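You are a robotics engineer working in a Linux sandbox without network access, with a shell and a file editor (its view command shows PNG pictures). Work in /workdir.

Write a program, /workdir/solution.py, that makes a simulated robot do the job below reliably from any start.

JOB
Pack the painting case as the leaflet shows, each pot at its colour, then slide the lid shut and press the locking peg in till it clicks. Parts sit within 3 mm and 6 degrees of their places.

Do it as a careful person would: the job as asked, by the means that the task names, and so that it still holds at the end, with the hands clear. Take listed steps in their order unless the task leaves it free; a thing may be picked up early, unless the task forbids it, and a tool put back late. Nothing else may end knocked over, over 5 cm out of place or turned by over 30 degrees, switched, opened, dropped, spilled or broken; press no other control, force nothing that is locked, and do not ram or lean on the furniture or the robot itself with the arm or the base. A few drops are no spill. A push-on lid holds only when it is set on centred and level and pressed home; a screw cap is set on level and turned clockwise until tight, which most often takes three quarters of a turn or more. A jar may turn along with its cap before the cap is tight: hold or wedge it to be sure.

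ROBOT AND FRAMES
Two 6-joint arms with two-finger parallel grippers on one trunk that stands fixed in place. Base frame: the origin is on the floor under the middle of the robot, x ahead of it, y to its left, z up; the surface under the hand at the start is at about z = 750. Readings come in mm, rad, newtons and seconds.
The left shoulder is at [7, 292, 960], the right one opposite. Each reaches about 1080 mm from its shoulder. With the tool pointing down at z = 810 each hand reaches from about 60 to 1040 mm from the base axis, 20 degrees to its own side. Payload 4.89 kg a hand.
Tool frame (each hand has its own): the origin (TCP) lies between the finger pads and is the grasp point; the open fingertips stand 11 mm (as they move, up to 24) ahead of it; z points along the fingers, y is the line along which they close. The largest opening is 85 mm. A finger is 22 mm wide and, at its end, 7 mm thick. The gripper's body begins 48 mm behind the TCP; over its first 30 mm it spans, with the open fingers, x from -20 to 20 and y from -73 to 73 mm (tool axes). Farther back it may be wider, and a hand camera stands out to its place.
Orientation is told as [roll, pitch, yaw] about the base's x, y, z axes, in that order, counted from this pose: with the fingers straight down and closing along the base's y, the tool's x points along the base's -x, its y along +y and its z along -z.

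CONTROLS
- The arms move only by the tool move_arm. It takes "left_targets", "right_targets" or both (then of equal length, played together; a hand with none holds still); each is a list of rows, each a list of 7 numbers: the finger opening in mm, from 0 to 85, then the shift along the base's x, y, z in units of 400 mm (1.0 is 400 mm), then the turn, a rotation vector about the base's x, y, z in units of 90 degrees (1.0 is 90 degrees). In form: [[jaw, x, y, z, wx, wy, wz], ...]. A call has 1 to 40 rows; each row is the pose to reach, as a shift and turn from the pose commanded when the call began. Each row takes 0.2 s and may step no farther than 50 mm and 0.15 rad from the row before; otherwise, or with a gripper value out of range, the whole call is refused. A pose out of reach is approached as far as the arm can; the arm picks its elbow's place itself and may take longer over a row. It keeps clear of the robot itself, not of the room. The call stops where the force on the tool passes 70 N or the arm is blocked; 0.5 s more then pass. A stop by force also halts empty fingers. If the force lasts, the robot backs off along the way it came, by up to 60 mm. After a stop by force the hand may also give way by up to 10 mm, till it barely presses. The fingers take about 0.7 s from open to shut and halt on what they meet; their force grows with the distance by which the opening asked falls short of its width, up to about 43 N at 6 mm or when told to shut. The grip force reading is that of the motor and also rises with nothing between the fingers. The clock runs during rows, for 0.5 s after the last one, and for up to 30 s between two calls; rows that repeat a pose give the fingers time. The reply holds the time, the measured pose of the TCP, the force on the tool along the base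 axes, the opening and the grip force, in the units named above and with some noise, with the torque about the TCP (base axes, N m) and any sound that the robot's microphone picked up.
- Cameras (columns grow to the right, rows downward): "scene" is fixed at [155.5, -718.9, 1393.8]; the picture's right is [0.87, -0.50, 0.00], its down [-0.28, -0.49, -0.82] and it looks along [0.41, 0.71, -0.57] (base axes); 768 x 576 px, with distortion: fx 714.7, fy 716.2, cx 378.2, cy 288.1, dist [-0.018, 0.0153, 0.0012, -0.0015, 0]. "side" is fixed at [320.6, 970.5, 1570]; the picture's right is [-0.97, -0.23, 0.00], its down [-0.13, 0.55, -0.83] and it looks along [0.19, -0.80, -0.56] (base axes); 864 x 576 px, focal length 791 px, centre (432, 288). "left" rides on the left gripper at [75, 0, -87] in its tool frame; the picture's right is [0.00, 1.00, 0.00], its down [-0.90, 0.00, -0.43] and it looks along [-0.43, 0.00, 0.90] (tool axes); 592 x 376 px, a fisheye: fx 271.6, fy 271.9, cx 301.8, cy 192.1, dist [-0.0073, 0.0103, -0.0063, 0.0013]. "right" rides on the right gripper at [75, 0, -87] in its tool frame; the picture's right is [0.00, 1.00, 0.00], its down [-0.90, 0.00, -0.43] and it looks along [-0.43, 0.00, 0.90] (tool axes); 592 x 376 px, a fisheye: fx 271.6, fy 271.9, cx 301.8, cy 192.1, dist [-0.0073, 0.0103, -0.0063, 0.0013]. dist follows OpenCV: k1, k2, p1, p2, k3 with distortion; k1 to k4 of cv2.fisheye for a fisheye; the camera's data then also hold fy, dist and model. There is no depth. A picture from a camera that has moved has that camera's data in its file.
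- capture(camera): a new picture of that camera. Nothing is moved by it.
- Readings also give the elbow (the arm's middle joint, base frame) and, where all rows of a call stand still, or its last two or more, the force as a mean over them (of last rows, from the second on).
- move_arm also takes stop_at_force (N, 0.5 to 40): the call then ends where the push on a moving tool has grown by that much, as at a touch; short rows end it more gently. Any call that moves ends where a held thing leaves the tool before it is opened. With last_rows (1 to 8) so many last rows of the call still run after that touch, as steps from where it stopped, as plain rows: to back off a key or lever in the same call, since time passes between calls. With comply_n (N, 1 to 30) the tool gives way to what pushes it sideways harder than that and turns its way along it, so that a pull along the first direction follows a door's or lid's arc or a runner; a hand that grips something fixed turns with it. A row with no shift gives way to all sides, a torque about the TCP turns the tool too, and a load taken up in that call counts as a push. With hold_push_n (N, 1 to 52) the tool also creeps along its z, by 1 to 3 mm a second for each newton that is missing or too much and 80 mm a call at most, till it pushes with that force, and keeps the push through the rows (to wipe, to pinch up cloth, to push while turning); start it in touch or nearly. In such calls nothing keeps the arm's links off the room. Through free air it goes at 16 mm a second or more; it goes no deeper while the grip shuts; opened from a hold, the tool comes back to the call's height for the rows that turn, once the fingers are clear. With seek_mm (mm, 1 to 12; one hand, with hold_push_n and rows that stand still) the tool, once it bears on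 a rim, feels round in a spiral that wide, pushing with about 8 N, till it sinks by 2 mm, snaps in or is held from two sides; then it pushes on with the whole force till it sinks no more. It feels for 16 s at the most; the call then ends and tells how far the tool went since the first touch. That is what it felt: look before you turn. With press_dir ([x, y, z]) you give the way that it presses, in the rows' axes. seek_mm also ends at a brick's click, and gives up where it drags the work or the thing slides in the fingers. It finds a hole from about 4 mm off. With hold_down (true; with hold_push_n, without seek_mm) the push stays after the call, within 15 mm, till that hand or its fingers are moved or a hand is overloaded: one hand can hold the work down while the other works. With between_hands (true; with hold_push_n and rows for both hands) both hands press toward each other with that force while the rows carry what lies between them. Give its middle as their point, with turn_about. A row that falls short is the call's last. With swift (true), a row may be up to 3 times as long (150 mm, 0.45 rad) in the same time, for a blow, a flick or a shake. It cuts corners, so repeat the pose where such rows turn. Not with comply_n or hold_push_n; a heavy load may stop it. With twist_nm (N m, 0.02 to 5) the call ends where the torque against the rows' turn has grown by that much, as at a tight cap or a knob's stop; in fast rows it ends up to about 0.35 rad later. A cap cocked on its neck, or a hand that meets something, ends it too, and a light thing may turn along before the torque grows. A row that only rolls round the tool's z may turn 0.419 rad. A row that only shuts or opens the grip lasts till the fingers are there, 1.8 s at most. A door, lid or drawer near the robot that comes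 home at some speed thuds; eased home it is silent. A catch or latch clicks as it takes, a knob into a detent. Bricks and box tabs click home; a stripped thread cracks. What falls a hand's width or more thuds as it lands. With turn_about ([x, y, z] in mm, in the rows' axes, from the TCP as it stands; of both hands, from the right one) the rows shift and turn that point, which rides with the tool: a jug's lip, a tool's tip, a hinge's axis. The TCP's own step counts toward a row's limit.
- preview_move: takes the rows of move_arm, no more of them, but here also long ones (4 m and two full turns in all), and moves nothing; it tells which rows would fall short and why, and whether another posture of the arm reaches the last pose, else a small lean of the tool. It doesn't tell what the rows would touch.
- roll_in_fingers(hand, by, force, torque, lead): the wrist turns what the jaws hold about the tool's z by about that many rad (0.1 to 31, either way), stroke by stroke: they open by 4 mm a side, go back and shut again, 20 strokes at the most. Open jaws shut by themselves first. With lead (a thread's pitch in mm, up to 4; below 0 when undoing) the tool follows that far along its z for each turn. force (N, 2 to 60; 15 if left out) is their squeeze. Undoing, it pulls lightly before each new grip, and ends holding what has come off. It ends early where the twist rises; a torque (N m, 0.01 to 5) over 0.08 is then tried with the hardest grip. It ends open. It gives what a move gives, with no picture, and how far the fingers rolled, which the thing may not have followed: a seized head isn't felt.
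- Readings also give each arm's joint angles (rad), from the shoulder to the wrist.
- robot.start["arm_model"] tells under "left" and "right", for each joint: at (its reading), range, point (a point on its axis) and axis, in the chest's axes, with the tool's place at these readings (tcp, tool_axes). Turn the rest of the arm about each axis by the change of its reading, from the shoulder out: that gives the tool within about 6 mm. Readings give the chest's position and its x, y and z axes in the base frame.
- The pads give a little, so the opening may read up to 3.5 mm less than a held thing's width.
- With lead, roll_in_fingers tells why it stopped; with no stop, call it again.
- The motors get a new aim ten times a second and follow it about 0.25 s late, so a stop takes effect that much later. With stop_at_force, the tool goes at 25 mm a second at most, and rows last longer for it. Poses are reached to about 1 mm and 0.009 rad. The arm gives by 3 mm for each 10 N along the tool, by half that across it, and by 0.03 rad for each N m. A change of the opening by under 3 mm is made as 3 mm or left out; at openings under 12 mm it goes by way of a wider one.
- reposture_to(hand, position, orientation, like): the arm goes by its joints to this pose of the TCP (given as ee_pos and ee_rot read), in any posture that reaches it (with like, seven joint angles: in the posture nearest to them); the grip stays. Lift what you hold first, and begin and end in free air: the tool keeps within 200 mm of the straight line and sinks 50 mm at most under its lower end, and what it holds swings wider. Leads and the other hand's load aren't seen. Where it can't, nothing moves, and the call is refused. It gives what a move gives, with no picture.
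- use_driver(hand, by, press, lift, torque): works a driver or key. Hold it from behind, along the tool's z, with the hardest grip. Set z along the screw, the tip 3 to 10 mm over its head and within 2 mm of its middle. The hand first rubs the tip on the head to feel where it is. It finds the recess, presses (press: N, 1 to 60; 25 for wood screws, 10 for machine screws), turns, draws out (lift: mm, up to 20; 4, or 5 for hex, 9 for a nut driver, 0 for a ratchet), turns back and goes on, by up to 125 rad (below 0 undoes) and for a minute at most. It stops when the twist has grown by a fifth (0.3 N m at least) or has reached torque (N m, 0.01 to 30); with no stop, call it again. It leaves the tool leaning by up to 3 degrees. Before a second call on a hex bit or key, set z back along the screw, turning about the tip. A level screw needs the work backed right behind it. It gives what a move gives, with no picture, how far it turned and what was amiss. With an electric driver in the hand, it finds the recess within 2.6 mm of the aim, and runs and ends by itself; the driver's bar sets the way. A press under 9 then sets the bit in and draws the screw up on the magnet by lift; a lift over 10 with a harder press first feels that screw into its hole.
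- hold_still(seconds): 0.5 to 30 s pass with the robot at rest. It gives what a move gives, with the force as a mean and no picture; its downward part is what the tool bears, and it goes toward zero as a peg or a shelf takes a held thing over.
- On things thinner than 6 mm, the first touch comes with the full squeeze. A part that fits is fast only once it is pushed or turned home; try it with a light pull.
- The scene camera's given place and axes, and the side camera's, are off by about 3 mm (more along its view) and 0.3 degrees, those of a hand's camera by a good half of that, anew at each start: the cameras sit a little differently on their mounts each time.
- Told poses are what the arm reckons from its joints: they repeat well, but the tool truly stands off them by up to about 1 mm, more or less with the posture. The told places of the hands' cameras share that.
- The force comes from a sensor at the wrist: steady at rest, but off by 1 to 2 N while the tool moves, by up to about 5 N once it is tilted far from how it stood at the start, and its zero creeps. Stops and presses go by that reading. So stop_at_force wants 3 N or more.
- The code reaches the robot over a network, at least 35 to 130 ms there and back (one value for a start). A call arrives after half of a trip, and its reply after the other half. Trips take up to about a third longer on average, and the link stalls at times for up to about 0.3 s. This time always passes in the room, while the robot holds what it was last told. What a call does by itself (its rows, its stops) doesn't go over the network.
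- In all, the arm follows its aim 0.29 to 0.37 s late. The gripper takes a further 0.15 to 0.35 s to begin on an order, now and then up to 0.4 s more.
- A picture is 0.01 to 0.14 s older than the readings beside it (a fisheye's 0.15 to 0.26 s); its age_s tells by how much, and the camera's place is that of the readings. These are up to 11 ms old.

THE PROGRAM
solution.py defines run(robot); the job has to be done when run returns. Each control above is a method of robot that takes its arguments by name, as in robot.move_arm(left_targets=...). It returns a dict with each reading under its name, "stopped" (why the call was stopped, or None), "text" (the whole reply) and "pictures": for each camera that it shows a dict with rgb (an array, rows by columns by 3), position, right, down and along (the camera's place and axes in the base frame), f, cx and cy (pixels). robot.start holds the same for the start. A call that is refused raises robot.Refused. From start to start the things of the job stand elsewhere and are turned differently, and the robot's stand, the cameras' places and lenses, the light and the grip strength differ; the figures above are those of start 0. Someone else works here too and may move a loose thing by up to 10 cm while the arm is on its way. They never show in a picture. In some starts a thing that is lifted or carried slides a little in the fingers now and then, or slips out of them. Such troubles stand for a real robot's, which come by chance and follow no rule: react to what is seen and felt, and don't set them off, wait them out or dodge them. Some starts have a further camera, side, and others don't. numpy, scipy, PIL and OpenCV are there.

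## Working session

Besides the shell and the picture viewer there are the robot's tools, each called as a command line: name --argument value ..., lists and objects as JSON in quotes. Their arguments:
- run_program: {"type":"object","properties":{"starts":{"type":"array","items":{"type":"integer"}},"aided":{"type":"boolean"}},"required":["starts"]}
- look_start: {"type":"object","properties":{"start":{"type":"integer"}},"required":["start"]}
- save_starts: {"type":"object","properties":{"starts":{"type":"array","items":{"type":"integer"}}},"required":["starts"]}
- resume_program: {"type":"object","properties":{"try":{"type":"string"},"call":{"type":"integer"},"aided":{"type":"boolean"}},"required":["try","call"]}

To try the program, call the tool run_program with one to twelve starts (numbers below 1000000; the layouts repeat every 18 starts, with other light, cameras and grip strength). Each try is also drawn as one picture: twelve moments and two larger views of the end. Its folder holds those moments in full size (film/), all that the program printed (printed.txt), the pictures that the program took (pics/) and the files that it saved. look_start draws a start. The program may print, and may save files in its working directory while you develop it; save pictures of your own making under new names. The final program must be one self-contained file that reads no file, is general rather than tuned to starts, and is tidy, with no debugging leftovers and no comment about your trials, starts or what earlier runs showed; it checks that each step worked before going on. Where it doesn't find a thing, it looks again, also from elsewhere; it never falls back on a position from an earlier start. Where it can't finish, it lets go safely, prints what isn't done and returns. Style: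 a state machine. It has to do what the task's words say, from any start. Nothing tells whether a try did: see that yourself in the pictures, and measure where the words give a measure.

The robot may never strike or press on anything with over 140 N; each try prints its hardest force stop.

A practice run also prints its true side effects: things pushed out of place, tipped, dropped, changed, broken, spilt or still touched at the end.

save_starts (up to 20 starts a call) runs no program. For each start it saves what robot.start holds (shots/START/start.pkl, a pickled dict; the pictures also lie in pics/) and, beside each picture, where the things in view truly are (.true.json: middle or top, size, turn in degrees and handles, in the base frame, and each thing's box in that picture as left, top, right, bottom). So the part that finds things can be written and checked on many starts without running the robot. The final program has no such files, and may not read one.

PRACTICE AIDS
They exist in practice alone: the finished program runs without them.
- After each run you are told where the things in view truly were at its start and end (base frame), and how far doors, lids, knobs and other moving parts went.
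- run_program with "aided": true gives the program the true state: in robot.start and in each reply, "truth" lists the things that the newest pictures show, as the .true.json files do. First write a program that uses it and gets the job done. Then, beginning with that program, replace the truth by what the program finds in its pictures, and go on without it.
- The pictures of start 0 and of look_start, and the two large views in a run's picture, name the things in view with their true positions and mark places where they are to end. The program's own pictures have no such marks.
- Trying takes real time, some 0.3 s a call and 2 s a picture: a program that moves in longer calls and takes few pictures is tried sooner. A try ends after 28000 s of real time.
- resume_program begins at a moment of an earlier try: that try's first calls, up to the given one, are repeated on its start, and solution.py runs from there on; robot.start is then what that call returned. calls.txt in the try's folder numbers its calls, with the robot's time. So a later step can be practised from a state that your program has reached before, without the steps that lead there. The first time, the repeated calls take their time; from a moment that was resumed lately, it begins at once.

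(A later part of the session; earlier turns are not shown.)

```bash
cd /workdir && sed -n 1140,1560p solution.py
```

```text
# ---------------------------------------------------------------------------------------------
# The job. Each state is a method that returns the next state.
# ---------------------------------------------------------------------------------------------

MOST_SETBACKS = 12
SLIDE = 6                   # by how much a part may sink in the fingers on its way
SEATED = 2.5                # a part that stops higher than this above its seat is in doubt
HEAVIEST_PART = 2.4         # less than the case weighs
BOARD_GRID = box(np.arange(-205, 120, 8), np.arange(-365, 380, 8), [0])
OVERVIEWS = [(x, y, 1060) for y in (40, 300, -220) for x in (600, 480, 700)]
STATIONS = [(-75, 220), (-75, -240), (-75, 0), (-170, -240), (-170, 220), (-170, 0),
            (30, -260), (30, 240), (-75, -400), (-75, 400)]
CASE_STATIONS = [(20, 40), (-50, -50), (40, 170)]


class GiveUp(Exception):
    """The job can't be finished."""


class Job:
    def __init__(self, robot):
        self.robot = robot
        self.readings = dict(robot.start)
        self.left, self.right = (Arm(robot, side, self.readings) for side in ('left', 'right'))
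        self.arm = self.left
        self.overviews = itertools.chain(
            (arm.view(robot.start['pictures'][arm.side]) for arm in (self.left, self.right)),
            map(self.overview, OVERVIEWS))
        self.case = None
        self.parts = []
        self.part = None
        self.sightings = {tint: [] for tint in TINTS}   # the loose parts' poses as last seen
        self.mirages = {tint: [] for tint in TINTS}     # sightings that a closer look disproved
        self.bare = np.zeros(len(BOARD_GRID), bool)     # where the board was seen to be free
        self.review_due = False     # whether the packed parts are to be looked over
        self.whereabouts = None     # the pose of the part in work, as last seen
        self.grip = None            # how it is to be gripped
        self.failed_grips = []
        self.tare = 0               # what the hand bears without it
        self.held = None            # its pose in the tool's axes
        self.misses = 0             # how often it failed to go in since it was gripped

    def run(self):
        state = self.find_case
        while state:
            try:
                state = state()
            except (Setback, self.robot.Refused) as setback:
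                print(f'{self.part.name if self.part else "case"}: {setback}')
                state = self.recover
            except GiveUp as reason:
                print(f'Stopping: {reason}')
                state = self.finish

    # What is known about the room ------------------------------------------------------------

    def at(self, x, y, z, yaw=0):
        """An upright tool pose in the case's axes."""
        return self.case @ upright_tool((x, y, z), yaw)

    @property
    def lid(self):
        return next(part for part in self.parts if part.kind is LID)

    def in_grooves(self, frame):
        """Whether the part in work is the lid, and caught under the rails in this pose."""
        x, y, z = carry(inverse(self.case @ self.lid.place), frame[:3, 3])
        return self.part.kind is LID and abs(x) < 6 and -215 < y < 10 and abs(z) < 9

    def packed_solids(self, apart_from=None):
        return [(part.kind.whole, self.case @ part.place) for part in self.parts
                if part.packed and part is not apart_from]

    def loose_solids(self, apart_from=None):
        kinds = {part.tint: part.kind for part in self.parts}
        return [(kinds[tint].whole, frame) for tint, frames in self.sightings.items()
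                for frame in frames if not (apart_from is not None and tint == self.part.tint
                                            and norm(frame[:3, 3] - apart_from[:3, 3]) < 15)]

    def surroundings(self, apart_from=None):
        return [(CASE, self.case), *self.packed_solids(), *self.loose_solids(apart_from)]

    def over_case(self, point, margin=0):
        x, y, _ = carry(inverse(self.case), point)
        return abs(x) < 66 + margin and abs(y) < 124 + margin

    def ground_under(self, point):
        """The height of the case's floor, the board or the table at a point."""
        if self.over_case(point):
            return self.case[2, 3] + CASE_FLOOR
        x, y, _ = carry(inverse(self.case), point)
        on_board = abs(x + 45) < 170 and abs(y - 4) < 380
        return self.case[2, 3] - (0 if on_board else BOARD_THICKNESS)

    def floor_under(self, point):
        """The height of what a thing at this point would rest on."""
        if self.over_case(point):
            return self.case[2, 3] + (43 if self.lid.packed else 15)
        return self.ground_under(point)

    def within_bounds(self, point):
        x, y, _ = carry(inverse(self.case), point)
        return -340 < x < 200 and abs(y) < 540

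    def shares(self, view, tint):
        """Where the picture has a tint, apart from known things that have much the same."""
        wooden, others = tint in ('brown', 'brass'), []
        known = view.mask(WALLS, self.case) & wooden
        if self.lid.packed:
            known &= ~view.mask(LID_FACE, self.case @ self.lid.place, 0)
            others += [(LID.marks, self.case @ self.lid.place)]
        for part in self.parts:
            if tint in (part.tint, 'brass') and not self.lid.packed:
                if part.packed or part.kind is POT:
                    others += [(part.kind.whole if part.packed else RING, self.case @ part.place)]
            if wooden and part.tint not in (tint, 'brass'):
                others += [(part.kind.whole, frame, 4) for frame in self.sightings[part.tint]]
        for thing in [(view.hand, view.tool), *others]:
            known |= view.mask(*thing)
        return cv2.GaussianBlur(view.tint(tint) * ~known, (0, 0), 1.0)

    def starts(self, view, kind, shares, pixels, limit=STEEP):
        """The most promising poses for a patch of colour, if it has a fitting size and place."""
        spots = view.on_plane(pixels, self.case[2, 3] + CASE_HEIGHT)
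        if not (self.lid.packed and self.over_case(spots.mean(0))):
            spots = view.on_plane(pixels, self.case[2, 3] + 10)
        middle, size = spots.mean(0), norm(np.ptp(spots, axis=0)) / kind.length
        if not (self.within_bounds(middle) and view.faces(middle, limit) and 0.25 < size < 3):
            return []
        may_lean = (kind is not LID and self.over_case(middle, kind.length / 2)
                    and any(part.setbacks for part in self.parts))
        ranked = sorted(guesses(view, kind, shares, pixels, self.floor_under(middle), may_lean),
                        key=lambda guess: -guess[0])
        least = 0.2 if kind is PEG else max(0.2, 0.7 * ranked[0][0])    # its pin shows faintly
        return [frame for merit, frame in ranked[:6] if merit > least]

    def find_all(self, view, kind, tint, screens):
        """The parts of one kind and tint that a picture shows, the likeliest first."""
        shares, found = self.shares(view, tint), []
        for pixels in itertools.islice(blobs(shares), 10):
            while len(pixels) >= 30:
                starts = self.starts(view, kind, shares, pixels)
                frame, quality = best_fit([view], kind, tint, starts[:4], screens, strict=True)
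                if quality <= GOOD_FIT:
                    break
                found.append((quality, frame))
                explained = view.mask(kind.whole, frame)
                shares[explained] = 0
                rest = pixels[~explained[pixels[:, 1], pixels[:, 0]]]
                pixels = rest if len(rest) < 0.8 * len(pixels) else []
        return [frame for _, frame in sorted(found, key=lambda pair: -pair[0])]

    def find_in_well(self, view, screens):
        """The pot in work, if it fell into its own well. Only a slanting view tells them apart."""
        place = self.case @ self.part.place
        if view.faces(place[:3, 3], 20) or not view.faces(place[:3, 3]):
            return []
        frame, quality = fit_part([view], POT, self.part.tint, place, (3, 3, 1, 2, 2, 2), screens,
                                  (5, 3))
        return [frame] if quality > GOOD_FIT and norm(frame[:3, 3] - place[:3, 3]) < 4 else []

    def chart(self, view, screens=()):
        """Notes where a picture shows the board to be bare, and where not."""
        board = carry(self.case, BOARD_GRID)
        seen = view.sees(board, [(CASE, self.case), *screens]) & view.faces(board, 50)
        if seen.any():
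            self.bare[seen] = sample(view.tint('grey'), view.project(board[seen])) > 0.5

    def scan(self, view):
        """Updates the sightings of all loose parts from a picture."""
        self.chart(view)
        screens = [(CASE, self.case), *self.packed_solids()]
        loose = [part for part in self.parts if not part.packed]
        loose.sort(key=lambda part: (part.kind is PEG, part.kind is RIB))
        for tint, kind in {part.tint: part.kind for part in loose}.items():
            found = self.find_all(view, kind, tint, screens)
            if kind is POT and self.part and self.part.tint == tint:
                found += self.find_in_well(view, screens)
            found = [frame for frame in found
                     if all(norm(frame[:2, 3] - old[:2, 3]) > 15 for old in self.mirages[tint])]
            unseen = [frame for frame in self.sightings[tint]
                      if all(norm(frame[:2, 3] - new[:2, 3]) > 20 for new in found)
                      and not (view.faces(frame[:3, 3]) and
                               view.sees(carry(frame, kind.whole.edges[::7]), screens, 15).all())]
            self.sightings[tint] = (found + unseen)[:sum(part.tint == tint for part in loose)]

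    def sight_case(self, view, screens=()):
        """Follows the case, which has play on its board. Tells whether it was seen."""
        if self.lid.packed:
            return self.sight_lid(view, screens)
        case, share = fit_case(view, self.case, [*self.packed_solids(), *screens])
        if share > CASE_SEEN:
            self.case = case
        return share > CASE_SEEN

    def sight_lid(self, view, screens=()):
        """Follows the shut case by its lid."""
        lid, quality = fit_part([view], LID, self.lid.tint, self.case @ self.lid.place,
                                (4, 4, 0.02, 0.01, 0.01, 2), [(WALLS, self.case), *screens])
        if quality > GOOD_FIT:
            self.case = lid @ inverse(self.lid.place)
        return quality > GOOD_FIT

    # Moving about ----------------------------------------------------------------------------

    def other(self, arm):
        return self.right if arm is self.left else self.left

    def ceiling(self):
        """The height over which nothing stands."""
        return 8 + max(carry(frame, solid.corners)[:, 2].max() for solid, frame in
                       [(CASE, self.case), *self.packed_solids(), *self.loose_solids()])

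    def load(self):
        """Where the held part may reach, in the tool's axes: it may slide, or even swing down."""
        corners = carry(self.held, self.part.kind.whole.corners) + SLIDE * Z
        if self.grip.purpose == 'move':
            return np.vstack([corners, norm(corners).max() * Z])
        return corners

    def lifted(self, tool, opening, load=None):
        """The tool pose raised, if need be, till the hand and its load clear everything."""
        points = hand_solid(opening).corners
        if load is not None:
            points = np.vstack([points, load])
        return shifted(tool, max(0, self.ceiling() - carry(tool, points)[:, 2].min()) * Z)

    def travel(self, arm, goal, opening=None, rest=3):
        """Up, across and down to a goal, with whatever the hand holds."""
        laden = arm.gripped_width is not None
        load = self.load() if laden else None
        start, end = (self.lifted(tool, min(arm.width, 28), load) for tool in (arm.tool, goal))
        if start[2, 3] > arm.tool[2, 3] + 2:
            arm.reach(start, pace=12 if laden else 30)
        slow = laden and self.part.kind is LID
        arm.reach(end, goal, opening=opening, pace=25 if laden else 45,
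                  twist=3.5 if slow else 8, rest=rest)

    def park(self, arm):
        spot = upright_tool(self.case[:3, 3] + (-60, 370 * arm.sign, 220), 0)
        if norm(spot[:3, 3] - arm.tool[:3, 3]) > 20:
            self.travel(arm, spot, WIDE_OPEN, rest=0)

    def work_at(self, point):
        """Takes the hand on the side of a point, and gets the other out of its way."""
        offset = point[1] - self.case[1, 3]
        if abs(offset) > 150:
            self.arm = self.left if offset > 0 else self.right
        self.park(self.other(self.arm))

    # States: getting to know the room --------------------------------------------------------

    def find_case(self):
        """Looks for the case in the first pictures, then from one overview after the other."""
        for view in self.overviews:
            case = spot_case(view)
            if case is not None:
                self.case = case
                return self.calibrate
        raise GiveUp('the case was not found')

    def overview(self, position):
        arm = self.left if position[1] > 0 else self.right
        idle = self.other(arm)
        idle.move(upright_tool((550, 430 * idle.sign, 1060), 0))
        arm.move(upright_tool(position, 0), rest=3)
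        return arm.look()

    def calibrate(self):
        """Each hand looks at the case from four sides, then over its half of the board."""
        for arm, station in ((self.right, STATIONS[1]), (self.left, STATIONS[0])):
            self.arm = arm
            self.park(self.other(arm))
            views = []
            for y, yaw, roll in ((-30, -90, 0), (0, 0, 22), (0, 0, -22), (50, 90, 0)):
                self.travel(arm, nudged(self.at(0, y, 105, yaw), [0, 0, 0, roll, 0, 0]), WIDE_OPEN)
                views.append(arm.look())
            case, share = calibrate(views, self.case)
            if share < CASE_SEEN:
                arm.mount.error = np.zeros(6)
                return self.find_case
            arm.mount.cast = board_cast(views[1], case)
            if arm is self.right:
                self.case, self.parts = case, leaflet_steps(well_colours(views[-1], case))
            else:
                offset = self.case[:3, 3] - case[:3, 3]
                arm.mount.offset, arm.aim = arm.mount.offset + offset, shifted(arm.aim, offset)
            self.survey(station)
        return self.choose

    def survey(self, station):
        self.work_at(carry(self.case, (*station, 0)))
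        self.travel(self.arm, self.at(*station, 215), WIDE_OPEN)
        self.scan(self.arm.look())

    def follow_case(self):
        """Looks from high above for a case that was not seen. Tells whether it has moved."""
        before, contents = self.case, [part for part in self.parts if part.packed]
        for station in CASE_STATIONS:
            self.travel(self.arm, self.at(*station, 215))
            view = self.arm.look()
            case = spot_case(view, before[2, 3], contents)
            if case is not None:
                self.case = case
            if case is not None or self.sight_case(view):
                return norm(difference(self.case, before)) > 3
        raise Setback('the case is not where it was')

    # States: one part after the other --------------------------------------------------------

    def choose(self):
        self.part = next((part for part in self.parts if not part.packed), None)
        if self.part is None:
            return self.finish
        self.whereabouts, self.failed_grips = self.case @ self.part.place, []
        return self.review if self.review_due and not self.lid.packed else self.search

    def review(self):
        """Makes sure that all is still in its place: after trouble, and before the lid goes on."""
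        self.work_at(self.case[:3, 3])
        self.travel(self.arm, self.at(0, 30, 140, 90), WIDE_OPEN)
        view = self.arm.look()
        if not self.sight_case(view) and self.follow_case():
            return self.review
        packed = [part for part in self.parts if part.packed]
        covered = any(part.kind is CANDLE for part in packed)
        for part in packed:
            if not (part.kind is RIB and covered or self.looks_packed(view, part)):
                part.packed = False
                self.sightings[part.tint].append(self.case @ part.place)
        self.review_due = False
        return self.choose

    def search(self):
        """Looks round till all loose parts of this sort are sighted, and goes by the nearest."""
        part, last = self.part, self.whereabouts[:3, 3]
        count = sum(other.tint == part.tint and not other.packed for other in self.parts)
        if part.setbacks > MOST_SETBACKS:
            raise GiveUp(f'the {part.name} could not be put in its place')
        x, y, _ = carry(inverse(self.case), last)
        for station in sorted(STATIONS, key=lambda station: norm(np.subtract(station, (x, y)))):
            if len(self.sightings[part.tint]) < count:
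                self.survey(station)
        if not self.sightings[part.tint]:
            if not self.mirages[part.tint]:
                raise GiveUp(f'the {part.name} was not found')
            self.mirages[part.tint].clear()
            return self.search
        self.sightings[part.tint].sort(key=lambda frame: norm(frame[:3, 3] - last))
        self.whereabouts = self.sightings[part.tint][0]
        return self.locate

    def plan_grip(self):
        """The grip with the most room for the fingers, less what it costs in turns and detours."""
        part, frame = self.part, self.whereabouts
        obstacles = [(FITTINGS, self.case), *self.packed_solids(), *self.loose_solids(frame)]

        def cost(grip):
            total = grip.cost + abs(lean_and_yaw(grip.tool)[3] - part.yaws[0]) / 900
            if grip.purpose == 'pack':
                seat = self.seat(inverse(grip.tool) @ frame)
                total += abs(lean_and_yaw(seat)[3] - part.yaws[0]) / 200
            total += 2.2 * sum(grip.resembles(failed, 15) for failed in self.failed_grips)
            return total - 0.6 * (self.grip is not None and grip.resembles(self.grip, 6))

        best, merit = None, -np.inf
        for family in (proper_grips, makeshift_grips):
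            if family is makeshift_grips and (part.kind is LID or merit > AMPLE_ROOM - MOVE_COST):
                break
            grips = [grip for grip in family(part, frame) if self.arm.can_turn_to(grip.tool)]
            for price, grip in sorted(zip(map(cost, grips), grips), key=lambda pair: pair[0]):
                if grip.play - price > merit:
                    room = grip.room = clearance(grip, obstacles)
                    best, merit = max((best, merit), (grip, min(room, 3 * room - 5) - price),
                                      key=lambda pair: pair[1])
        if best is None:
            self.sightings[part.tint] = self.sightings[part.tint][1:]
            raise Setback('it lies so that it cannot be gripped')
        lowest = carry(best.tool, hand_solid(best.width).corners)[:, 2].min()
        best.tool = shifted(best.tool, max(0, self.ground_under(frame[:3, 3]) + 0.5 - lowest) * Z)
        return best

    def vantage(self, hover):
        """A pose beside this one to see the part from, or another if the case is in the way."""
        points = carry(self.whereabouts, self.part.kind.whole.edges)
        inward = np.sign(hover[:3, 1] @ (self.case[:3, 3] - hover[:3, 3]) + 1e-6)
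        options = [shifted(hover, 55 * inward * hover[:3, 1] + 35 * Z),
                   *(upright_tool(points.mean(0) + 110 * Z, yaw) for yaw in (0, 90, -90))]
        return min(options, key=lambda tool: max(
            0.4, WALLS.blocks(self.case, carry(tool, CAMERA), points).mean()))

    def locate(self):
        """Looks at the part from aside and from right above its grip."""
        self.work_at(self.whereabouts[:3, 3])
        arm, views, self.grip = self.arm, [], None
        while True:
            self.grip = self.plan_grip()
            opening = self.grip.opening
            hover = self.lifted(self.grip.approach, opening)
            if len(views) > 1 and norm(difference(hover, arm.tool)) < 16:
                return self.grasp
            if not views:
                hover, opening = self.vantage(hover), WIDE_OPEN
            self.travel(arm, hover, opening)
            if len(views) > 3:
                return self.grasp
            views.append(arm.look())
            self.measure(views)

    def measure(self, views):
        """Finds the part near where it was last seen, in all views at once."""
        part, last = self.part, self.whereabouts
        starts = [last] if part.kind is LID else [last, last @ pose(rotation=UPSIDE_DOWN)]
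        for view in views[-2:]:
            shares, pixel = self.shares(view, part.tint), view.project(last[:3, 3])
            patches = sorted(blobs(shares), key=lambda pixels: norm(pixels - pixel).min())
            for pixels in patches[:1]:
                starts += self.starts(view, part.kind, shares, pixels, limit=65)
        screens = self.surroundings(last)
        frame, quality = best_fit(views, part.kind, part.tint, starts, screens)
        others = [seen for seen in self.sightings[part.tint]
```

```bash
cd /workdir && sed -n 1560,1930p solution.py
```

```text
        others = [seen for seen in self.sightings[part.tint]
                  if min(norm(seen[:3, 3] - near[:3, 3]) for near in (last, frame)) > 15]
        if quality < GOOD_FIT:
            self.sightings[part.tint] = others
            self.mirages[part.tint].append(last)
            raise Setback('it is not where it was last seen')
        place = self.case @ part.place
        if part.kind is POT and norm(frame[:3, 3] - place[:3, 3]) < 5:
            # A pot can't lean down in its well, though it seems to against the coloured ring.
            level, quality = fit_part(views, POT, part.tint, place, (3, 3, 6, 0.3, 0.3, 2),
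                                      screens, (5, 3))
            if quality > GOOD_FIT and self.in_place(part, level):
                frame = level
        self.whereabouts, self.sightings[part.tint] = frame, [frame, *others]

    def grasp(self):
        arm, part, grip = self.arm, self.part, self.grip
        if part.kind is not LID and self.in_place(part, self.whereabouts):
            return self.tamp_peg if part.kind is PEG else self.note_packed
        if self.way_out() is not None:
            return self.drag
        self.tare = arm.read('force')[2]
        arm.move(grip.approach, grip.tool, opening=grip.opening, pace=5, stop_at_force=5)
        blocked = norm(arm.tool[:3, 3] - grip.tool[:3, 3]) > 2.5
        if grip.purpose == 'move' or not blocked:
            arm.move(opening=0)
        if arm.opening or not grip.holds(part.kind, arm.width, arm.read('force')[2] - self.tare):
            self.failed_grips.append(grip)
            arm.move(opening=grip.opening)
            arm.move(grip.approach, pace=15)
            raise Setback('the fingers met something on their way down' if blocked
                          else 'the fingers did not close on it')
        arm.gripped_width, self.misses = arm.width, 0
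        self.held = inverse(arm.tool) @ self.whereabouts
        if grip.purpose == 'move':      # the part may still turn to its thinnest in the fingers
            arm.gripped_width = min(arm.width, part.kind.thickness)
        else:
            self.held = squared(part.kind, self.held)
        self.sightings[part.tint] = self.sightings[part.tint][1:]
        return self.slide_lid if self.in_grooves(self.whereabouts) else self.lift

    def lift(self):
        """A part that lay in the case is raised bit by bit, to feel that the case stays behind."""
        arm = self.arm
        if self.part.kind is not LID and self.over_case(self.whereabouts[:3, 3]):
            top = self.lifted(arm.aim, arm.width, self.load())
            for step in path(arm.aim, top, 12, 1):
                arm.reach(step, pace=4, rest=2)
                if self.tare - arm.read('force')[2] > HEAVIEST_PART:
                    self.failed_grips.append(self.grip)
                    arm.move(self.grip.tool, pace=2.5, stop_at_force=10)
                    self.let_go()
                    raise Setback('it is caught in the case')
        return self.align if self.grip.purpose == 'pack' else self.set_down

    def seat(self, held):
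        """The tool pose that holds the part in its place."""
        part = self.part
        goal, options = self.case @ part.place, []
        lean = turn(Y, -np.sign(part.place[0, 3]) * 9) if part.kind is CANDLE else np.eye(3)
        for yaw in part.yaws:
            wanted = self.case @ pose(rotation=lean) @ upright_tool((0, 0, 0), yaw)
            tool = equivalent(part.kind, goal, wanted @ held) @ inverse(held)
            options.append((norm(difference(tool, wanted)[3:]), tool))
        return min(options, key=lambda option: option[0])[1]

    def height_above_seat(self):
        return self.arm.tool[2, 3] - self.seat(self.held)[2, 3]

    def inspect(self):
        """Looks how the part sits in the fingers, and gives the picture."""
        part, view = self.part, self.arm.look()

        def fit(pitch, spread, reaches):
            pivot = pose((0, 0, 15), turn(Y, pitch)) @ pose((0, 0, -15))
            return fit_part([view], part.kind, part.tint, view.tool @ pivot @ self.held, spread,
                            reaches=reaches, axes=view.tool[:3, :3])

        frame, steady = fit(0, (0.1, 0.5, 0.05, 0.03, 0.05, 0.2), (3,))
        slid, quality = max((fit(pitch, (0.5, 0.5, 6, 0.1, 5, 0.3), (16, 8, 4))
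                             for pitch in ((0,) if steady > 0.7 else (0, -12, 12, -24, 24))),
                            key=lambda result: result[1])
        if quality < 0.62:
            slid, quality = max((slid, quality), fit(0, (4, 0.5, 6, 0.1, 5, 0.3), (16, 8, 4)),
                                key=lambda result: result[1])
        before, after = (view.project(carry(equivalent(part.kind, option, frame),
                                            part.kind.whole.corners)) for option in (frame, slid))
        if part.kind is LID or (quality > steady + 0.08 and norm(after - before).max() > 2.5):
            frame = slid
        if max(quality, steady) > 0.4:
            self.held = inverse(view.tool) @ frame
        return view

    def align(self):
        """Sees the held part and the case in one picture."""
        arm, part = self.arm, self.part
        spot = shifted(self.seat(self.held), self.case[:3, :2] @ part.handling.inspect)
        self.travel(arm, self.lifted(spot, arm.width, self.load()))
        view = self.inspect()
        if part.kind is LID:
            return self.enter_lid
        seen = self.sight_case(view, [(part.kind.whole, view.tool @ self.held)])
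        if not seen and self.follow_case():
            return self.align
        return self.enter_rib if part.kind is RIB else self.insert

    def enter_rib(self):
        """Brings the rib in between the rails. The two ribs lean on opposite sides."""
        arm, part = self.arm, self.part
        side = (-1) ** (self.parts.index(part) + self.misses)
        frame = equivalent(RIB, self.case @ part.place, self.seat(self.held) @ self.held)
        across, along = side * self.case[:3, 0], side * self.case[:3, 1]
        tools = [nudged(frame, np.r_[shift * across + height * Z, tilt * along])
                 @ inverse(self.held) for shift, height, tilt in RIB_ENTRY]
        self.travel(arm, tools[0], rest=0)
        arm.move(*tools[1:], shifted(tools[-1], -25 * Z), pace=2.5,
                 stop_at_force=part.handling.push)
        return self.release if self.height_above_seat() < part.handling.caught else self.withdraw

    def insert(self):
        """Lowers the part by feel; where it lands beside its seat, tries a little aside."""
        arm, part = self.arm, self.part
        seat, entry = self.seat(self.held), part.handling.depth + 4
        self.travel(arm, shifted(seat, entry * Z), rest=0)
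        for shift in [(0, 0), *part.handling.search]:
            goal = shifted(seat, self.case[:3, :2] @ shift)
            if any(shift):
                arm.move(shifted(arm.aim, 2 * Z), shifted(goal, entry * Z), pace=2, rest=1)
            arm.move(shifted(goal, -4 * Z), pace=2.5, stop_at_force=part.handling.push)
            height = self.height_above_seat()
            if height < part.handling.caught:
                return self.press_peg if part.kind is PEG else self.release
            entry = height + 2
        return self.withdraw

    def withdraw(self):
        self.misses += 1
        self.arm.reach(shifted(self.arm.aim, 25 * Z), pace=8)
        if self.misses > 3:
            raise Setback('it did not go into its place')
        return self.align

    def lid_tool(self, gap, lift=0, dip=0):
        """The tool pose that holds the lid a gap short of shut, lifted and its nose dipped."""
        lid = shifted(self.part.place, (0, -gap, lift))
        pivot = pose(carry(lid, self.part.handling.tip))
        dipped = nudged(pivot, [0, 0, 0, -dip, 0, 0]) @ inverse(pivot) @ lid
        return self.case @ dipped @ inverse(self.held)

    def lid_gap(self):
        return -(inverse(self.case @ self.part.place) @ self.arm.tool @ self.held)[1, 3]

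    def enter_lid(self):
        """The side walls centre the lid's nose; dipped onto the grooves' floors, it slips in."""
        arm, lift = self.arm, LID_LIFTS[self.misses]
        arm.reach(self.lid_tool(LID_RUN, 14), self.lid_tool(LID_RUN, 7), pace=8)
        stuck = arm.move(self.lid_tool(LID_RUN, lift), self.lid_tool(218, lift),
                         self.lid_tool(210, lift, 1.8), self.lid_tool(185, lift, 1.8),
                         pace=3, twist=0.5, stop_at_force=7)
        return self.draw_lid if stuck else self.slide_lid

    def slide_lid(self):
        """Slides the lid on till it stops."""
        for gap in (120, 50, -7):
            if gap < self.lid_gap() and self.arm.move(self.lid_tool(gap), pace=5, stop_at_force=5):
                break
        if self.lid_gap() > 4:
            return self.draw_lid
        # The hand gives way after a stop and takes the lid along, so it leans on once more.
        self.arm.move(shifted(self.arm.aim, 3.5 * self.case[:3, 1]), pace=1, rest=2)
        return self.release

    def draw_lid(self):
        """Draws a lid that has jammed back out of its grooves."""
        self.arm.move(self.lid_tool(LID_RUN, 1), pace=5, stop_at_force=12)
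        if self.lid_gap() < LID_RUN - 10:
            raise Setback('it is stuck in its grooves')
        return self.withdraw

    def press(self, depth):
        """Presses straight down, and tells whether that ended with the click of a catch."""
        self.arm.move(shifted(self.arm.aim, -depth * Z), pace=1.5, stop_at_force=26)
        return any(sound in self.readings['text'] for sound in ('snap', 'click'))

    def press_peg(self):
        clicked = self.press(17)
        self.let_go()
        return self.check if clicked else self.tamp_peg

    def tamp_peg(self):
        """Presses a peg that has not clicked yet with the tips of the shut fingers."""
        arm = self.arm
        head = self.at(*carry(self.part.place, (0, 0, 16 + finger_reach(0))), self.part.yaws[0])
        self.travel(arm, shifted(head, 17 * Z), opening=0)
        home = self.press(28) or abs(arm.tool[2, 3] - head[2, 3]) < 1.5
        arm.reach(shifted(arm.aim, 30 * Z), pace=10)
        if not home:
            raise Setback('it did not click')
        return self.check

    def let_go(self):
        """Opens the fingers a little and draws the hand back."""
        arm = self.arm
        self.whereabouts = arm.tool @ self.held
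        arm.gripped_width = None
        arm.move(opening=max(13, arm.width + 8))
        arm.reach(arm.aim @ pose((0, 0, -35)), pace=15)

    def release(self):
        """Lets go. A part that has stopped short of its seat is then measured from two sides."""
        part, height = self.part, self.height_above_seat()
        self.let_go()
        if part.kind is LID or height < SEATED:
            return self.check
        part.setbacks += 1
        self.sightings[part.tint].insert(0, self.whereabouts)
        return self.search

    def in_place(self, part, frame):
        distance, angle = deviation(part.kind, frame, self.case @ part.place)
        return distance < 2.4 and angle < 4.5

    def looks_packed(self, view, part):
        screens = [(CASE, self.case), *self.packed_solids(apart_from=part)]
        frame, quality = fit_part([view], part.kind, part.tint, self.case @ part.place,
                                  (3, 3, 0.3, 0.3, 0.3, 2), screens, (5, 3))
        if part.kind is BRUSH and reversal([view], frame) > 0.33:
            return False
        return quality > GOOD_FIT and self.in_place(part, frame)

    def check(self):
        arm, part = self.arm, self.part
        x, y, _ = part.place[:3, 3]
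        self.travel(arm, self.at(x * 0.5, -60 if part.kind is LID else y + 15, 100, part.yaws[0]),
                    WIDE_OPEN)
        view = arm.look()
        if part.kind is LID:
            in_place = self.sight_lid(view)
        else:
            seen = self.sight_case(view, [(part.kind.whole, self.case @ part.place)])
            if not seen and self.follow_case():
                return self.check
            in_place = self.looks_packed(view, part)
        if not in_place:
            self.sightings[part.tint].insert(0, self.whereabouts)
            raise Setback('it does not sit in its place')
        return self.note_packed

    def note_packed(self):
        self.part.packed = True
        self.review_due |= self.part.kind is BRUSH
        self.sightings[self.part.tint] = [frame for frame in self.sightings[self.part.tint]
                                          if norm(frame[:3, 3] - self.whereabouts[:3, 3]) > 15]
        return self.choose

    # States: trouble and the end -------------------------------------------------------------

    def way_out(self):
        """In the case's axes, the way off a wall that leaves no room to grip the part, or None."""
        x, y, _ = carry(inverse(self.case), self.whereabouts[:3, 3])
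        beyond = abs(x) - 66, abs(y) - 124
        if self.grip.room > 0.7 + 0.7 * len(self.failed_grips) or max(beyond) > 30:
            return None
        if max(beyond) < 0:
            return -np.sign(x) * X if abs(x) > 22 else None
        return np.sign(x) * X if beyond[0] > beyond[1] else np.sign(y) * Y

    def drag(self):
        """Draws the part off a wall of the case, under the tips of the shut fingers."""
        arm, way, length = self.arm, self.way_out(), 34
        lying = inverse(self.case) @ self.whereabouts
        spot, yaw = lying[:3, 3].copy(), 90 * abs(way[1])
        if self.over_case(self.whereabouts[:3, 3]):
            spot[:2] = np.clip(spot[:2], (-46, -97), (46, 105))
        else:
            low = carry(lying, self.part.kind.whole.corners)[:, 2].max() < 15
            spot += max(0, np.abs(way) @ (66, 124, 0) + (20 if low else 13) - way @ spot) * way
            if way[0] < 0 and not self.lid.packed:      # the lid lies on that side
                way, length = np.sign(spot[1]) * Y, 70
        centre, way = self.at(*spot + finger_reach(0) * Z, yaw), self.case[:3, :3] @ way
        self.travel(arm, self.lifted(centre, 0), opening=0, rest=0)
        arm.move(centre, pace=2.5, stop_at_force=4)
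        arm.move(rest=3, hold_push_n=4)
        arm.move(shifted(arm.aim, length * way), pace=2.5, hold_push_n=4, stop_at_force=8)
        self.whereabouts = shifted(self.whereabouts, 0.65 * length * way)
        self.sightings[self.part.tint][0] = self.whereabouts
        self.part.setbacks += 1
        self.failed_grips = []
        return self.search

    def free_spot(self, tool):
        """A shift along the board that puts the held part and the hand on bare board."""
        taken = KDTree(carry(self.case, BOARD_GRID[~self.bare])[:, :2])
        points = carry(tool, np.vstack([hand_solid(self.arm.width + 8).edges[::3],
                                        carry(self.held, self.part.kind.whole.edges[::3])]))
        low = points[points[:, 2] < self.case[2, 3] + 55, :2]
        side = self.arm.sign * np.arange(150, 331, 15)
        spots = carry(self.case, box(np.arange(-150, 61, 15), side, [0]))
        middle = spots.mean(0)
        return max(spots, key=lambda spot: min(taken.query(low + spot[:2])[0].min(), 30)
                   - norm(spot - middle) / 30) * (1, 1, 0)

    def set_down(self):
        """Stands or lays the held part on the board, so that it can be gripped anew."""
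        arm, part = self.arm, self.part
        self.park(self.other(arm))
        self.travel(arm, self.lifted(self.at(-80, 230 * arm.sign, 100), arm.width, self.load()))
        view = arm.look() if self.grip.purpose == 'move' else self.inspect()
        self.chart(view, [(part.kind.whole, view.tool @ self.held)])
        tools = [upright_tool((0, 0, 0), arm.sign * yaw) for yaw in (100, 10)]
        tools = [pose(rotation=shortest_turn(tool[:3, :3] @ self.grip.top, Z)) @ tool
                 for tool in tools]
        tool = tools[int((tools[0] @ self.held)[0, 2] > 0.7)]
        corners = carry(tool @ self.held, part.kind.whole.corners)
        tool = shifted(tool, (*-corners.mean(0)[:2], self.case[2, 3] - corners[:, 2].min()))
        part.setbacks += 0.5
        self.lower(shifted(tool, self.free_spot(tool)))
        return self.search

    def put_back(self):
        """Returns the held part to where it was taken from."""
        self.lower(equivalent(self.part.kind, self.whereabouts, self.grip.tool @ self.held)
                   @ inverse(self.held))
        return self.choose

    def lower(self, tool):
        self.travel(self.arm, self.lifted(tool, self.arm.width, self.load()), rest=0)
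        self.arm.move(shifted(tool, -5 * Z), pace=2.5, stop_at_force=4)
        self.let_go()
        self.sightings[self.part.tint].insert(0, self.whereabouts)

    def recover(self):
        """Frees the hand and looks where the part has got to."""
        arm, part = self.arm, self.part
        if part is None:
            return self.find_case
        part.setbacks += 1
        self.review_due = True
        if part.setbacks > MOST_SETBACKS + 3:
            raise GiveUp('the hand cannot move as it should')
        if arm.gripped_width is not None:
            if not self.in_grooves(arm.tool @ self.held):
                return self.put_back
            self.let_go()
            self.sightings[part.tint] = [self.whereabouts]
            return self.search
        if arm.opening == 0:
            self.whereabouts = pose(arm.tool[:3, 3])
            arm.move(opening=max(20, arm.width + 8))
        x, y, _ = carry(inverse(self.case), self.whereabouts[:3, 3])
        self.survey((np.clip(x, -170, 30), np.clip(y, -400, 400)))
        return self.search

    def finish(self):
        for arm in (self.arm, self.other(self.arm)):
            arm.gripped_width = None
            with contextlib.suppress(Setback, self.robot.Refused):
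                arm.move(opening=min(WIDE_OPEN, arm.width + 8))
                if self.case is not None:
                    self.park(arm)
        missing = [part.name for part in self.parts if not part.packed]
        print(f'Not in place: {", ".join(missing)}' if missing or not self.parts
              else 'The case is packed, shut and locked.')


def run(robot):
    Job(robot).run()
```

run_program --starts '[130,131,132,133,134,135,136,137]'

```text
start 130: the program ran to its end; ended at 381 s after 206 calls; force stops 0; side effects: none; picture: runs/062_start130/film.png
truly, at the start (base frame, mm): notched rib middle [730.0, 125.0, 772.0], turned -90.0 degrees; notched rib middle [730.0, 175.0, 772.0], turned -90.0 degrees; blank candle middle [547.0, 179.0, 778.0], turned 0.0 degrees; blank candle middle [599.0, 179.0, 778.0], turned 0.0 degrees; kit brush middle [786.0, -314.0, 777.0], turned -180.0 degrees; red paint pot middle [590.0, -327.0, 774.0], turned -164.0 degrees; green paint pot middle [690.0, -241.0, 774.0], turned 51.0 degrees; blue paint pot middle [719.0, -424.0, 774.0], turned 149.0 degrees; yellow paint pot middle [613.0, -238.0, 774.0], turned 16.0 degrees; sliding lid middle [570.0, -83.0, 777.0], turned -90.0 degrees; locking peg middle [491.0, -289.0, 766.0], turned -7.0 degrees; case kit board middle [670.0, -65.0, 764.0], turned -90.0 degrees; painting case middle [715.0, -69.0, 783.0], turned -90.0 degrees
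truly, at the end (base frame, mm): notched rib middle [714.0, -134.0, 777.0], turned -90.0 degrees; notched rib middle [714.0, -68.0, 777.0], turned -90.0 degrees; blank candle middle [680.0, -105.0, 784.0], turned -180.0 degrees; blank candle middle [749.0, -105.0, 784.0], turned 0.0 degrees; kit brush middle [714.0, -103.0, 785.0], turned 180.0 degrees; red paint pot middle [738.0, 29.0, 779.0], turned -167.0 degrees; green paint pot middle [739.0, -4.0, 779.0], turned 52.0 degrees; blue paint pot middle [690.0, 30.0, 779.0], turned 148.0 degrees; yellow paint pot middle [690.0, -4.0, 779.0], turned 15.0 degrees; sliding lid middle [714.0, -70.0, 808.0], turned -90.0 degrees; locking peg middle [715.0, -183.0, 802.0], turned -8.0 degrees; painting case middle [714.0, -66.0, 783.0], turned -90.0 degrees; case kit board middle [670.0, -63.0, 764.0], turned -90.0 degrees; tea towel middle [921.0, 550.0, 753.0], its own corners [[1035.0, 717.0, 751.0], [1031.0, 716.0, 753.0], [1032.0, 709.0, 754.0], [1032.0, 704.0, 756.0]], 26% lying open
The case is packed, shut and locked.

start 131: the program ran to its end; ended at 379 s after 205 calls; force stops 0; side effects: none; picture: runs/062_start131/film.png
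truly, at the start (base frame, mm): notched rib middle [630.0, 175.0, 772.0], turned -90.0 degrees; notched rib middle [630.0, 225.0, 772.0], turned -90.0 degrees; blank candle middle [447.0, 229.0, 778.0], turned 0.0 degrees; blank candle middle [499.0, 229.0, 778.0], turned 0.0 degrees; kit brush middle [685.0, -264.0, 777.0], turned 180.0 degrees; red paint pot middle [501.0, -353.0, 774.0], turned -174.0 degrees; green paint pot middle [569.0, -174.0, 774.0], turned -109.0 degrees; blue paint pot middle [653.0, -304.0, 774.0], turned 175.0 degrees; yellow paint pot middle [491.0, -261.0, 774.0], turned -134.0 degrees; sliding lid middle [470.0, -33.0, 777.0], turned -90.0 degrees; locking peg middle [423.0, -212.0, 775.0], turned -151.0 degrees; painting case middle [615.0, -19.0, 783.0], turned -90.0 degrees; case kit board middle [570.0, -15.0, 764.0], turned -90.0 degrees; case leaflet middle [889.0, -26.0, 883.0], turned -88.0 degrees
truly, at the end (base frame, mm): notched rib middle [615.0, -85.0, 777.0], turned -90.0 degrees; notched rib middle [615.0, -19.0, 777.0], turned -90.0 degrees; blank candle middle [581.0, -56.0, 784.0], turned -180.0 degrees; blank candle middle [651.0, -56.0, 784.0], turned 0.0 degrees; kit brush middle [615.0, -53.0, 785.0], turned -180.0 degrees; red paint pot middle [639.0, 79.0, 779.0], turned -174.0 degrees; green paint pot middle [639.0, 45.0, 779.0], turned -109.0 degrees; blue paint pot middle [591.0, 78.0, 779.0], turned -146.0 degrees; yellow paint pot middle [591.0, 46.0, 779.0], turned -134.0 degrees; sliding lid middle [615.0, -21.0, 808.0], turned -90.0 degrees; locking peg middle [615.0, -134.0, 802.0], turned -150.0 degrees; painting case middle [615.0, -17.0, 783.0], turned -90.0 degrees; case kit board middle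 [570.0, -14.0, 764.0], turned -90.0 degrees; tea towel middle [822.0, 600.0, 753.0], its own corners [[936.0, 767.0, 751.0], [931.0, 765.0, 753.0], [932.0, 758.0, 754.0], [932.0, 754.0, 756.0]], 26% lying open
The case is packed, shut and locked.

start 132: the program ran to its end; ended at 377 s after 205 calls; force stops 0; side effects: none; picture: runs/062_start132/film.png
truly, at the start (base frame, mm): notched rib middle [530.0, 75.0, 772.0], turned -90.0 degrees; notched rib middle [530.0, 125.0, 772.0], turned -90.0 degrees; blank candle middle [347.0, 129.0, 778.0], turned 0.0 degrees; blank candle middle [399.0, 129.0, 778.0], turned 0.0 degrees; kit brush middle [586.0, -364.0, 777.0], turned -180.0 degrees; red paint pot middle [492.0, -371.0, 774.0], turned 4.0 degrees; green paint pot middle [524.0, -278.0, 774.0], turned -177.0 degrees; blue paint pot middle [552.0, -466.0, 774.0], turned 115.0 degrees; yellow paint pot middle [435.0, -322.0, 774.0], turned -22.0 degrees; sliding lid middle [370.0, -133.0, 777.0], turned -90.0 degrees; locking peg middle [327.0, -334.0, 775.0], turned 25.0 degrees; case leaflet middle [787.0, -69.0, 883.0], turned -87.0 degrees; painting case middle [515.0, -119.0, 783.0], turned -90.0 degrees; case kit board middle [470.0, -115.0, 764.0], turned -90.0 degrees
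truly, at the end (base frame, mm): notched rib middle [514.0, -184.0, 777.0], turned -90.0 degrees; notched rib middle [514.0, -118.0, 777.0], turned -90.0 degrees; blank candle middle [480.0, -154.0, 784.0], turned -180.0 degrees; blank candle middle [550.0, -154.0, 784.0], turned 0.0 degrees; kit brush middle [514.0, -152.0, 785.0], turned -180.0 degrees; red paint pot middle [539.0, -20.0, 779.0], turned 4.0 degrees; green paint pot middle [539.0, -53.0, 779.0], turned -176.0 degrees; blue paint pot middle [491.0, -19.0, 779.0], turned 116.0 degrees; yellow paint pot middle [491.0, -54.0, 779.0], turned -21.0 degrees; sliding lid middle [515.0, -119.0, 808.0], turned -90.0 degrees; locking peg middle [515.0, -232.0, 802.0], turned 27.0 degrees; painting case middle [515.0, -115.0, 783.0], turned -90.0 degrees; case kit board middle [470.0, -112.0, 764.0], turned -90.0 degrees; tea towel middle [721.0, 500.0, 753.0], its own corners [[836.0, 667.0, 751.0], [831.0, 665.0, 753.0], [832.0, 659.0, 754.0], [832.0, 654.0, 756.0]], 26% lying open
The case is packed, shut and locked.

start 133: the program ran to its end; ended at 370 s after 205 calls; force stops 0; side effects: none; picture: runs/062_start133/film.png
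truly, at the start (base frame, mm): notched rib middle [630.0, 275.0, 772.0], turned -90.0 degrees; notched rib middle [630.0, 325.0, 772.0], turned -90.0 degrees; blank candle middle [447.0, 329.0, 778.0], turned 0.0 degrees; blank candle middle [499.0, 329.0, 778.0], turned 0.0 degrees; kit brush middle [685.0, -164.0, 777.0], turned 180.0 degrees; red paint pot middle [567.0, -273.0, 774.0], turned 31.0 degrees; green paint pot middle [603.0, -82.0, 774.0], turned 117.0 degrees; blue paint pot middle [607.0, -196.0, 774.0], turned 42.0 degrees; yellow paint pot middle [528.0, -154.0, 774.0], turned 107.0 degrees; sliding lid middle [470.0, 67.0, 777.0], turned -90.0 degrees; locking peg middle [408.0, -163.0, 775.0], turned 27.0 degrees; painting case middle [615.0, 81.0, 783.0], turned -90.0 degrees; case kit board middle [570.0, 85.0, 764.0], turned -90.0 degrees
truly, at the end (base frame, mm): notched rib middle [615.0, 15.0, 777.0], turned -90.0 degrees; notched rib middle [614.0, 82.0, 777.0], turned -90.0 degrees; blank candle middle [580.0, 45.0, 784.0], turned -180.0 degrees; blank candle middle [650.0, 45.0, 784.0], turned 0.0 degrees; kit brush middle [615.0, 47.0, 785.0], turned -180.0 degrees; red paint pot middle [637.0, 179.0, 779.0], turned 32.0 degrees; green paint pot middle [638.0, 146.0, 779.0], turned 118.0 degrees; blue paint pot middle [590.0, 179.0, 779.0], turned 41.0 degrees; yellow paint pot middle [590.0, 146.0, 779.0], turned 106.0 degrees; sliding lid middle [615.0, 80.0, 808.0], turned -90.0 degrees; locking peg middle [615.0, -34.0, 802.0], turned 28.0 degrees; painting case middle [614.0, 83.0, 783.0], turned -90.0 degrees; case kit board middle [570.0, 87.0, 764.0], turned -90.0 degrees; tea towel middle [822.0, 700.0, 753.0], its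 own corners [[936.0, 867.0, 751.0], [931.0, 865.0, 753.0], [932.0, 858.0, 754.0], [932.0, 854.0, 756.0]], 26% lying open
The case is packed, shut and locked.

start 134: the program ran to its end; ended at 381 s after 205 calls; force stops 0; side effects: none; picture: runs/062_start134/film.png
truly, at the start (base frame, mm): notched rib middle [530.0, 225.0, 772.0], turned -90.0 degrees; notched rib middle [530.0, 275.0, 772.0], turned -90.0 degrees; blank candle middle [347.0, 279.0, 778.0], turned 0.0 degrees; blank candle middle [399.0, 279.0, 778.0], turned 0.0 degrees; kit brush middle [585.0, -214.0, 777.0], turned 180.0 degrees; red paint pot middle [392.0, -212.0, 774.0], turned 134.0 degrees; green paint pot middle [501.0, -131.0, 774.0], turned -46.0 degrees; blue paint pot middle [528.0, -287.0, 774.0], turned 93.0 degrees; yellow paint pot middle [396.0, -134.0, 774.0], turned 80.0 degrees; sliding lid middle [370.0, 17.0, 777.0], turned -90.0 degrees; locking peg middle [295.0, -176.0, 766.0], turned 165.0 degrees; painting case middle [515.0, 31.0, 783.0], turned -90.0 degrees; case leaflet middle [785.0, 97.0, 883.0], turned -88.0 degrees; case kit board middle [470.0, 35.0, 764.0], turned -90.0 degrees
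truly, at the end (base frame, mm): notched rib middle [515.0, -35.0, 777.0], turned -90.0 degrees; notched rib middle [515.0, 31.0, 777.0], turned -90.0 degrees; blank candle middle [481.0, -6.0, 784.0], turned -180.0 degrees; blank candle middle [550.0, -5.0, 784.0], turned 0.0 degrees; kit brush middle [515.0, -4.0, 785.0], turned -180.0 degrees; red paint pot middle [539.0, 129.0, 779.0], turned 134.0 degrees; green paint pot middle [539.0, 95.0, 779.0], turned -46.0 degrees; blue paint pot middle [490.0, 129.0, 779.0], turned 94.0 degrees; yellow paint pot middle [491.0, 94.0, 779.0], turned 80.0 degrees; sliding lid middle [515.0, 29.0, 808.0], turned -90.0 degrees; locking peg middle [515.0, -84.0, 802.0], turned 166.0 degrees; painting case middle [515.0, 33.0, 783.0], turned -90.0 degrees; case kit board middle [470.0, 36.0, 764.0], turned -90.0 degrees; tea towel middle [722.0, 650.0, 753.0], its own corners [[836.0, 817.0, 751.0], [831.0, 815.0, 753.0], [832.0, 808.0, 754.0], [832.0, 804.0, 756.0]], 26% lying open
The case is packed, shut and locked.

start 135: the program ran to its end; ended at 398 s after 217 calls; force stops 0; side effects: none; picture: runs/062_start135/film.png
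truly, at the start (base frame, mm): notched rib middle [680.0, 175.0, 772.0], turned -90.0 degrees; notched rib middle [680.0, 225.0, 772.0], turned -90.0 degrees; blank candle middle [497.0, 229.0, 778.0], turned 0.0 degrees; blank candle middle [549.0, 229.0, 778.0], turned 0.0 degrees; kit brush middle [736.0, -264.0, 777.0], turned -180.0 degrees; red paint pot middle [578.0, -362.0, 774.0], turned 25.0 degrees; green paint pot middle [690.0, -178.0, 774.0], turned 25.0 degrees; blue paint pot middle [665.0, -275.0, 774.0], turned -90.0 degrees; yellow paint pot middle [636.0, -198.0, 774.0], turned -153.0 degrees; sliding lid middle [520.0, -33.0, 777.0], turned -90.0 degrees; locking peg middle [456.0, -219.0, 775.0], turned -69.0 degrees; case kit board middle [620.0, -15.0, 764.0], turned -90.0 degrees; painting case middle [665.0, -19.0, 783.0], turned -90.0 degrees; case leaflet middle [923.0, -65.0, 883.0], turned -86.0 degrees
truly, at the end (base frame, mm): notched rib middle [665.0, -84.0, 777.0], turned -90.0 degrees; notched rib middle [665.0, -18.0, 777.0], turned -90.0 degrees; blank candle middle [631.0, -55.0, 784.0], turned -180.0 degrees; blank candle middle [700.0, -55.0, 784.0], turned 0.0 degrees; kit brush middle [665.0, -52.0, 785.0], turned -180.0 degrees; red paint pot middle [689.0, 80.0, 779.0], turned 26.0 degrees; green paint pot middle [689.0, 46.0, 779.0], turned 25.0 degrees; blue paint pot middle [641.0, 80.0, 779.0], turned -90.0 degrees; yellow paint pot middle [641.0, 45.0, 779.0], turned -152.0 degrees; sliding lid middle [664.0, -19.0, 808.0], turned -90.0 degrees; locking peg middle [665.0, -133.0, 802.0], turned -70.0 degrees; painting case middle [665.0, -16.0, 783.0], turned -90.0 degrees; case kit board middle [620.0,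 -13.0, 764.0], turned -90.0 degrees; tea towel middle [871.0, 600.0, 753.0], its own corners [[985.0, 767.0, 751.0], [981.0, 766.0, 753.0], [982.0, 759.0, 754.0], [982.0, 754.0, 756.0]], 26% lying open
red pot: the fingers did not close on it
The case is packed, shut and locked.

start 136: the program ran to its end; ended at 378 s after 205 calls; force stops 0; side effects: none; picture: runs/062_start136/film.png
truly, at the start (base frame, mm): notched rib middle [580.0, 125.0, 772.0], turned -90.0 degrees; notched rib middle [580.0, 175.0, 772.0], turned -90.0 degrees; blank candle middle [397.0, 179.0, 778.0], turned 0.0 degrees; blank candle middle [449.0, 179.0, 778.0], turned 0.0 degrees; kit brush middle [636.0, -314.0, 777.0], turned -180.0 degrees; red paint pot middle [492.0, -302.0, 774.0], turned -77.0 degrees; green paint pot middle [558.0, -274.0, 774.0], turned 88.0 degrees; blue paint pot middle [555.0, -369.0, 774.0], turned 92.0 degrees; yellow paint pot middle [500.0, -255.0, 774.0], turned -90.0 degrees; sliding lid middle [420.0, -83.0, 777.0], turned -90.0 degrees; locking peg middle [352.0, -265.0, 775.0], turned -161.0 degrees; painting case middle [565.0, -69.0, 783.0], turned -90.0 degrees; case kit board middle [520.0, -65.0, 764.0], turned -90.0 degrees; case leaflet middle [813.0, -95.0, 883.0], turned -86.0 degrees
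truly, at the end (base frame, mm): notched rib middle [564.0, -134.0, 777.0], turned -90.0 degrees; notched rib middle [564.0, -68.0, 777.0], turned -90.0 degrees; blank candle middle [530.0, -104.0, 784.0], turned -180.0 degrees; blank candle middle [600.0, -105.0, 784.0], turned 0.0 degrees; kit brush middle [564.0, -103.0, 785.0], turned -180.0 degrees; red paint pot middle [588.0, 30.0, 779.0], turned -77.0 degrees; green paint pot middle [588.0, -4.0, 779.0], turned 88.0 degrees; blue paint pot middle [540.0, 30.0, 779.0], turned 92.0 degrees; yellow paint pot middle [540.0, -4.0, 779.0], turned -90.0 degrees; sliding lid middle [564.0, -69.0, 808.0], turned -90.0 degrees; locking peg middle [565.0, -183.0, 802.0], turned -162.0 degrees; painting case middle [564.0, -66.0, 783.0], turned -90.0 degrees; case kit board middle [520.0, -63.0, 764.0], turned -90.0 degrees; tea towel middle [771.0, 550.0, 753.0], its own corners [[885.0, 717.0, 751.0], [881.0, 715.0, 753.0], [882.0, 709.0, 754.0], [882.0, 704.0, 756.0]], 26% lying open
The case is packed, shut and locked.

start 137: the program ran to its end; ended at 480 s after 246 calls; force stops 0; side effects: none; picture: runs/062_start137/film.png
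truly, at the start (base frame, mm): notched rib middle [630.0, 175.0, 772.0], turned -90.0 degrees; notched rib middle [630.0, 225.0, 772.0], turned -90.0 degrees; blank candle middle [447.0, 229.0, 778.0], turned 0.0 degrees; blank candle middle [499.0, 229.0, 778.0], turned 0.0 degrees; kit brush middle [686.0, -264.0, 777.0], turned -180.0 degrees; red paint pot middle [505.0, -364.0, 774.0], turned -30.0 degrees; green paint pot middle [599.0, -219.0, 774.0], turned -166.0 degrees; blue paint pot middle [612.0, -334.0, 774.0], turned -105.0 degrees; yellow paint pot middle [497.0, -207.0, 774.0], turned 145.0 degrees; sliding lid middle [470.0, -33.0, 777.0], turned -90.0 degrees; locking peg middle [479.0, -253.0, 775.0], turned 8.0 degrees; painting case middle [615.0, -19.0, 783.0], turned -90.0 degrees; case kit board middle [570.0, -15.0, 764.0], turned -90.0 degrees; case leaflet middle [889.0, -85.0, 883.0], turned -81.0 degrees
truly, at the end (base frame, mm): notched rib middle [615.0, -84.0, 777.0], turned -90.0 degrees; notched rib middle [615.0, -18.0, 777.0], turned -90.0 degrees; blank candle middle [580.0, -54.0, 784.0], turned -180.0 degrees; blank candle middle [650.0, -54.0, 784.0], turned 0.0 degrees; kit brush middle [615.0, -51.0, 785.0], turned -180.0 degrees; red paint pot middle [639.0, 80.0, 779.0], turned -31.0 degrees; green paint pot middle [639.0, 47.0, 779.0], turned -167.0 degrees; blue paint pot middle [590.0, 80.0, 779.0], turned -104.0 degrees; yellow paint pot middle [591.0, 46.0, 779.0], turned 145.0 degrees; sliding lid middle [614.0, -19.0, 808.0], turned -90.0 degrees; locking peg middle [615.0, -132.0, 802.0], turned -165.0 degrees; painting case middle [614.0, -15.0, 783.0], turned -90.0 degrees; case kit board middle [570.0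, -12.0, 764.0], turned -90.0 degrees; tea towel middle [821.0, 600.0, 753.0], its own corners [[935.0, 767.0, 751.0], [931.0, 765.0, 753.0], [932.0, 759.0, 754.0], [932.0, 754.0, 756.0]], 26% lying open
peg: it slipped out of the fingers
peg: the fingers met something on their way down
The case is packed, shut and locked.
```

```bash
cd /workdir && cp solution.py clean_062.py && cat pre_lid.py && python3 pre_lid.py 062; ls runs/062_start137
```

```text
"""montage of the review picture (before the lid) and the last picture of each run"""
import sys,glob,json,cv2,numpy as np
T=[]
for d in sorted(sum([glob.glob(f'runs/{a}*') for a in sys.argv[1:]],[])):
    P=sorted(glob.glob(d+'/pics/*.png'),key=lambda p:int(p.split('/')[-1].split('_')[0])); best=None
    for p in P[4:]:
        j=json.load(open(p[:-4]+'.json')); z=j['position'][2]
        if abs(z-(759+140+87))<4 and abs(j['right'][0])>0.95: best=p
    im=cv2.imread(best)[20:330,171:431].copy(); cv2.putText(im,d.split('start')[1],(4,18),0,.6,(255,255,255),2); T.append(im)
T+=[T[0]*0]*(-len(T)%4)
cv2.imwrite('a.png',np.vstack([np.hstack(T[i:i+4]) for i in range(0,len(T),4)]))
calls.txt
film
film.png
pics
printed.txt
solution.py
```

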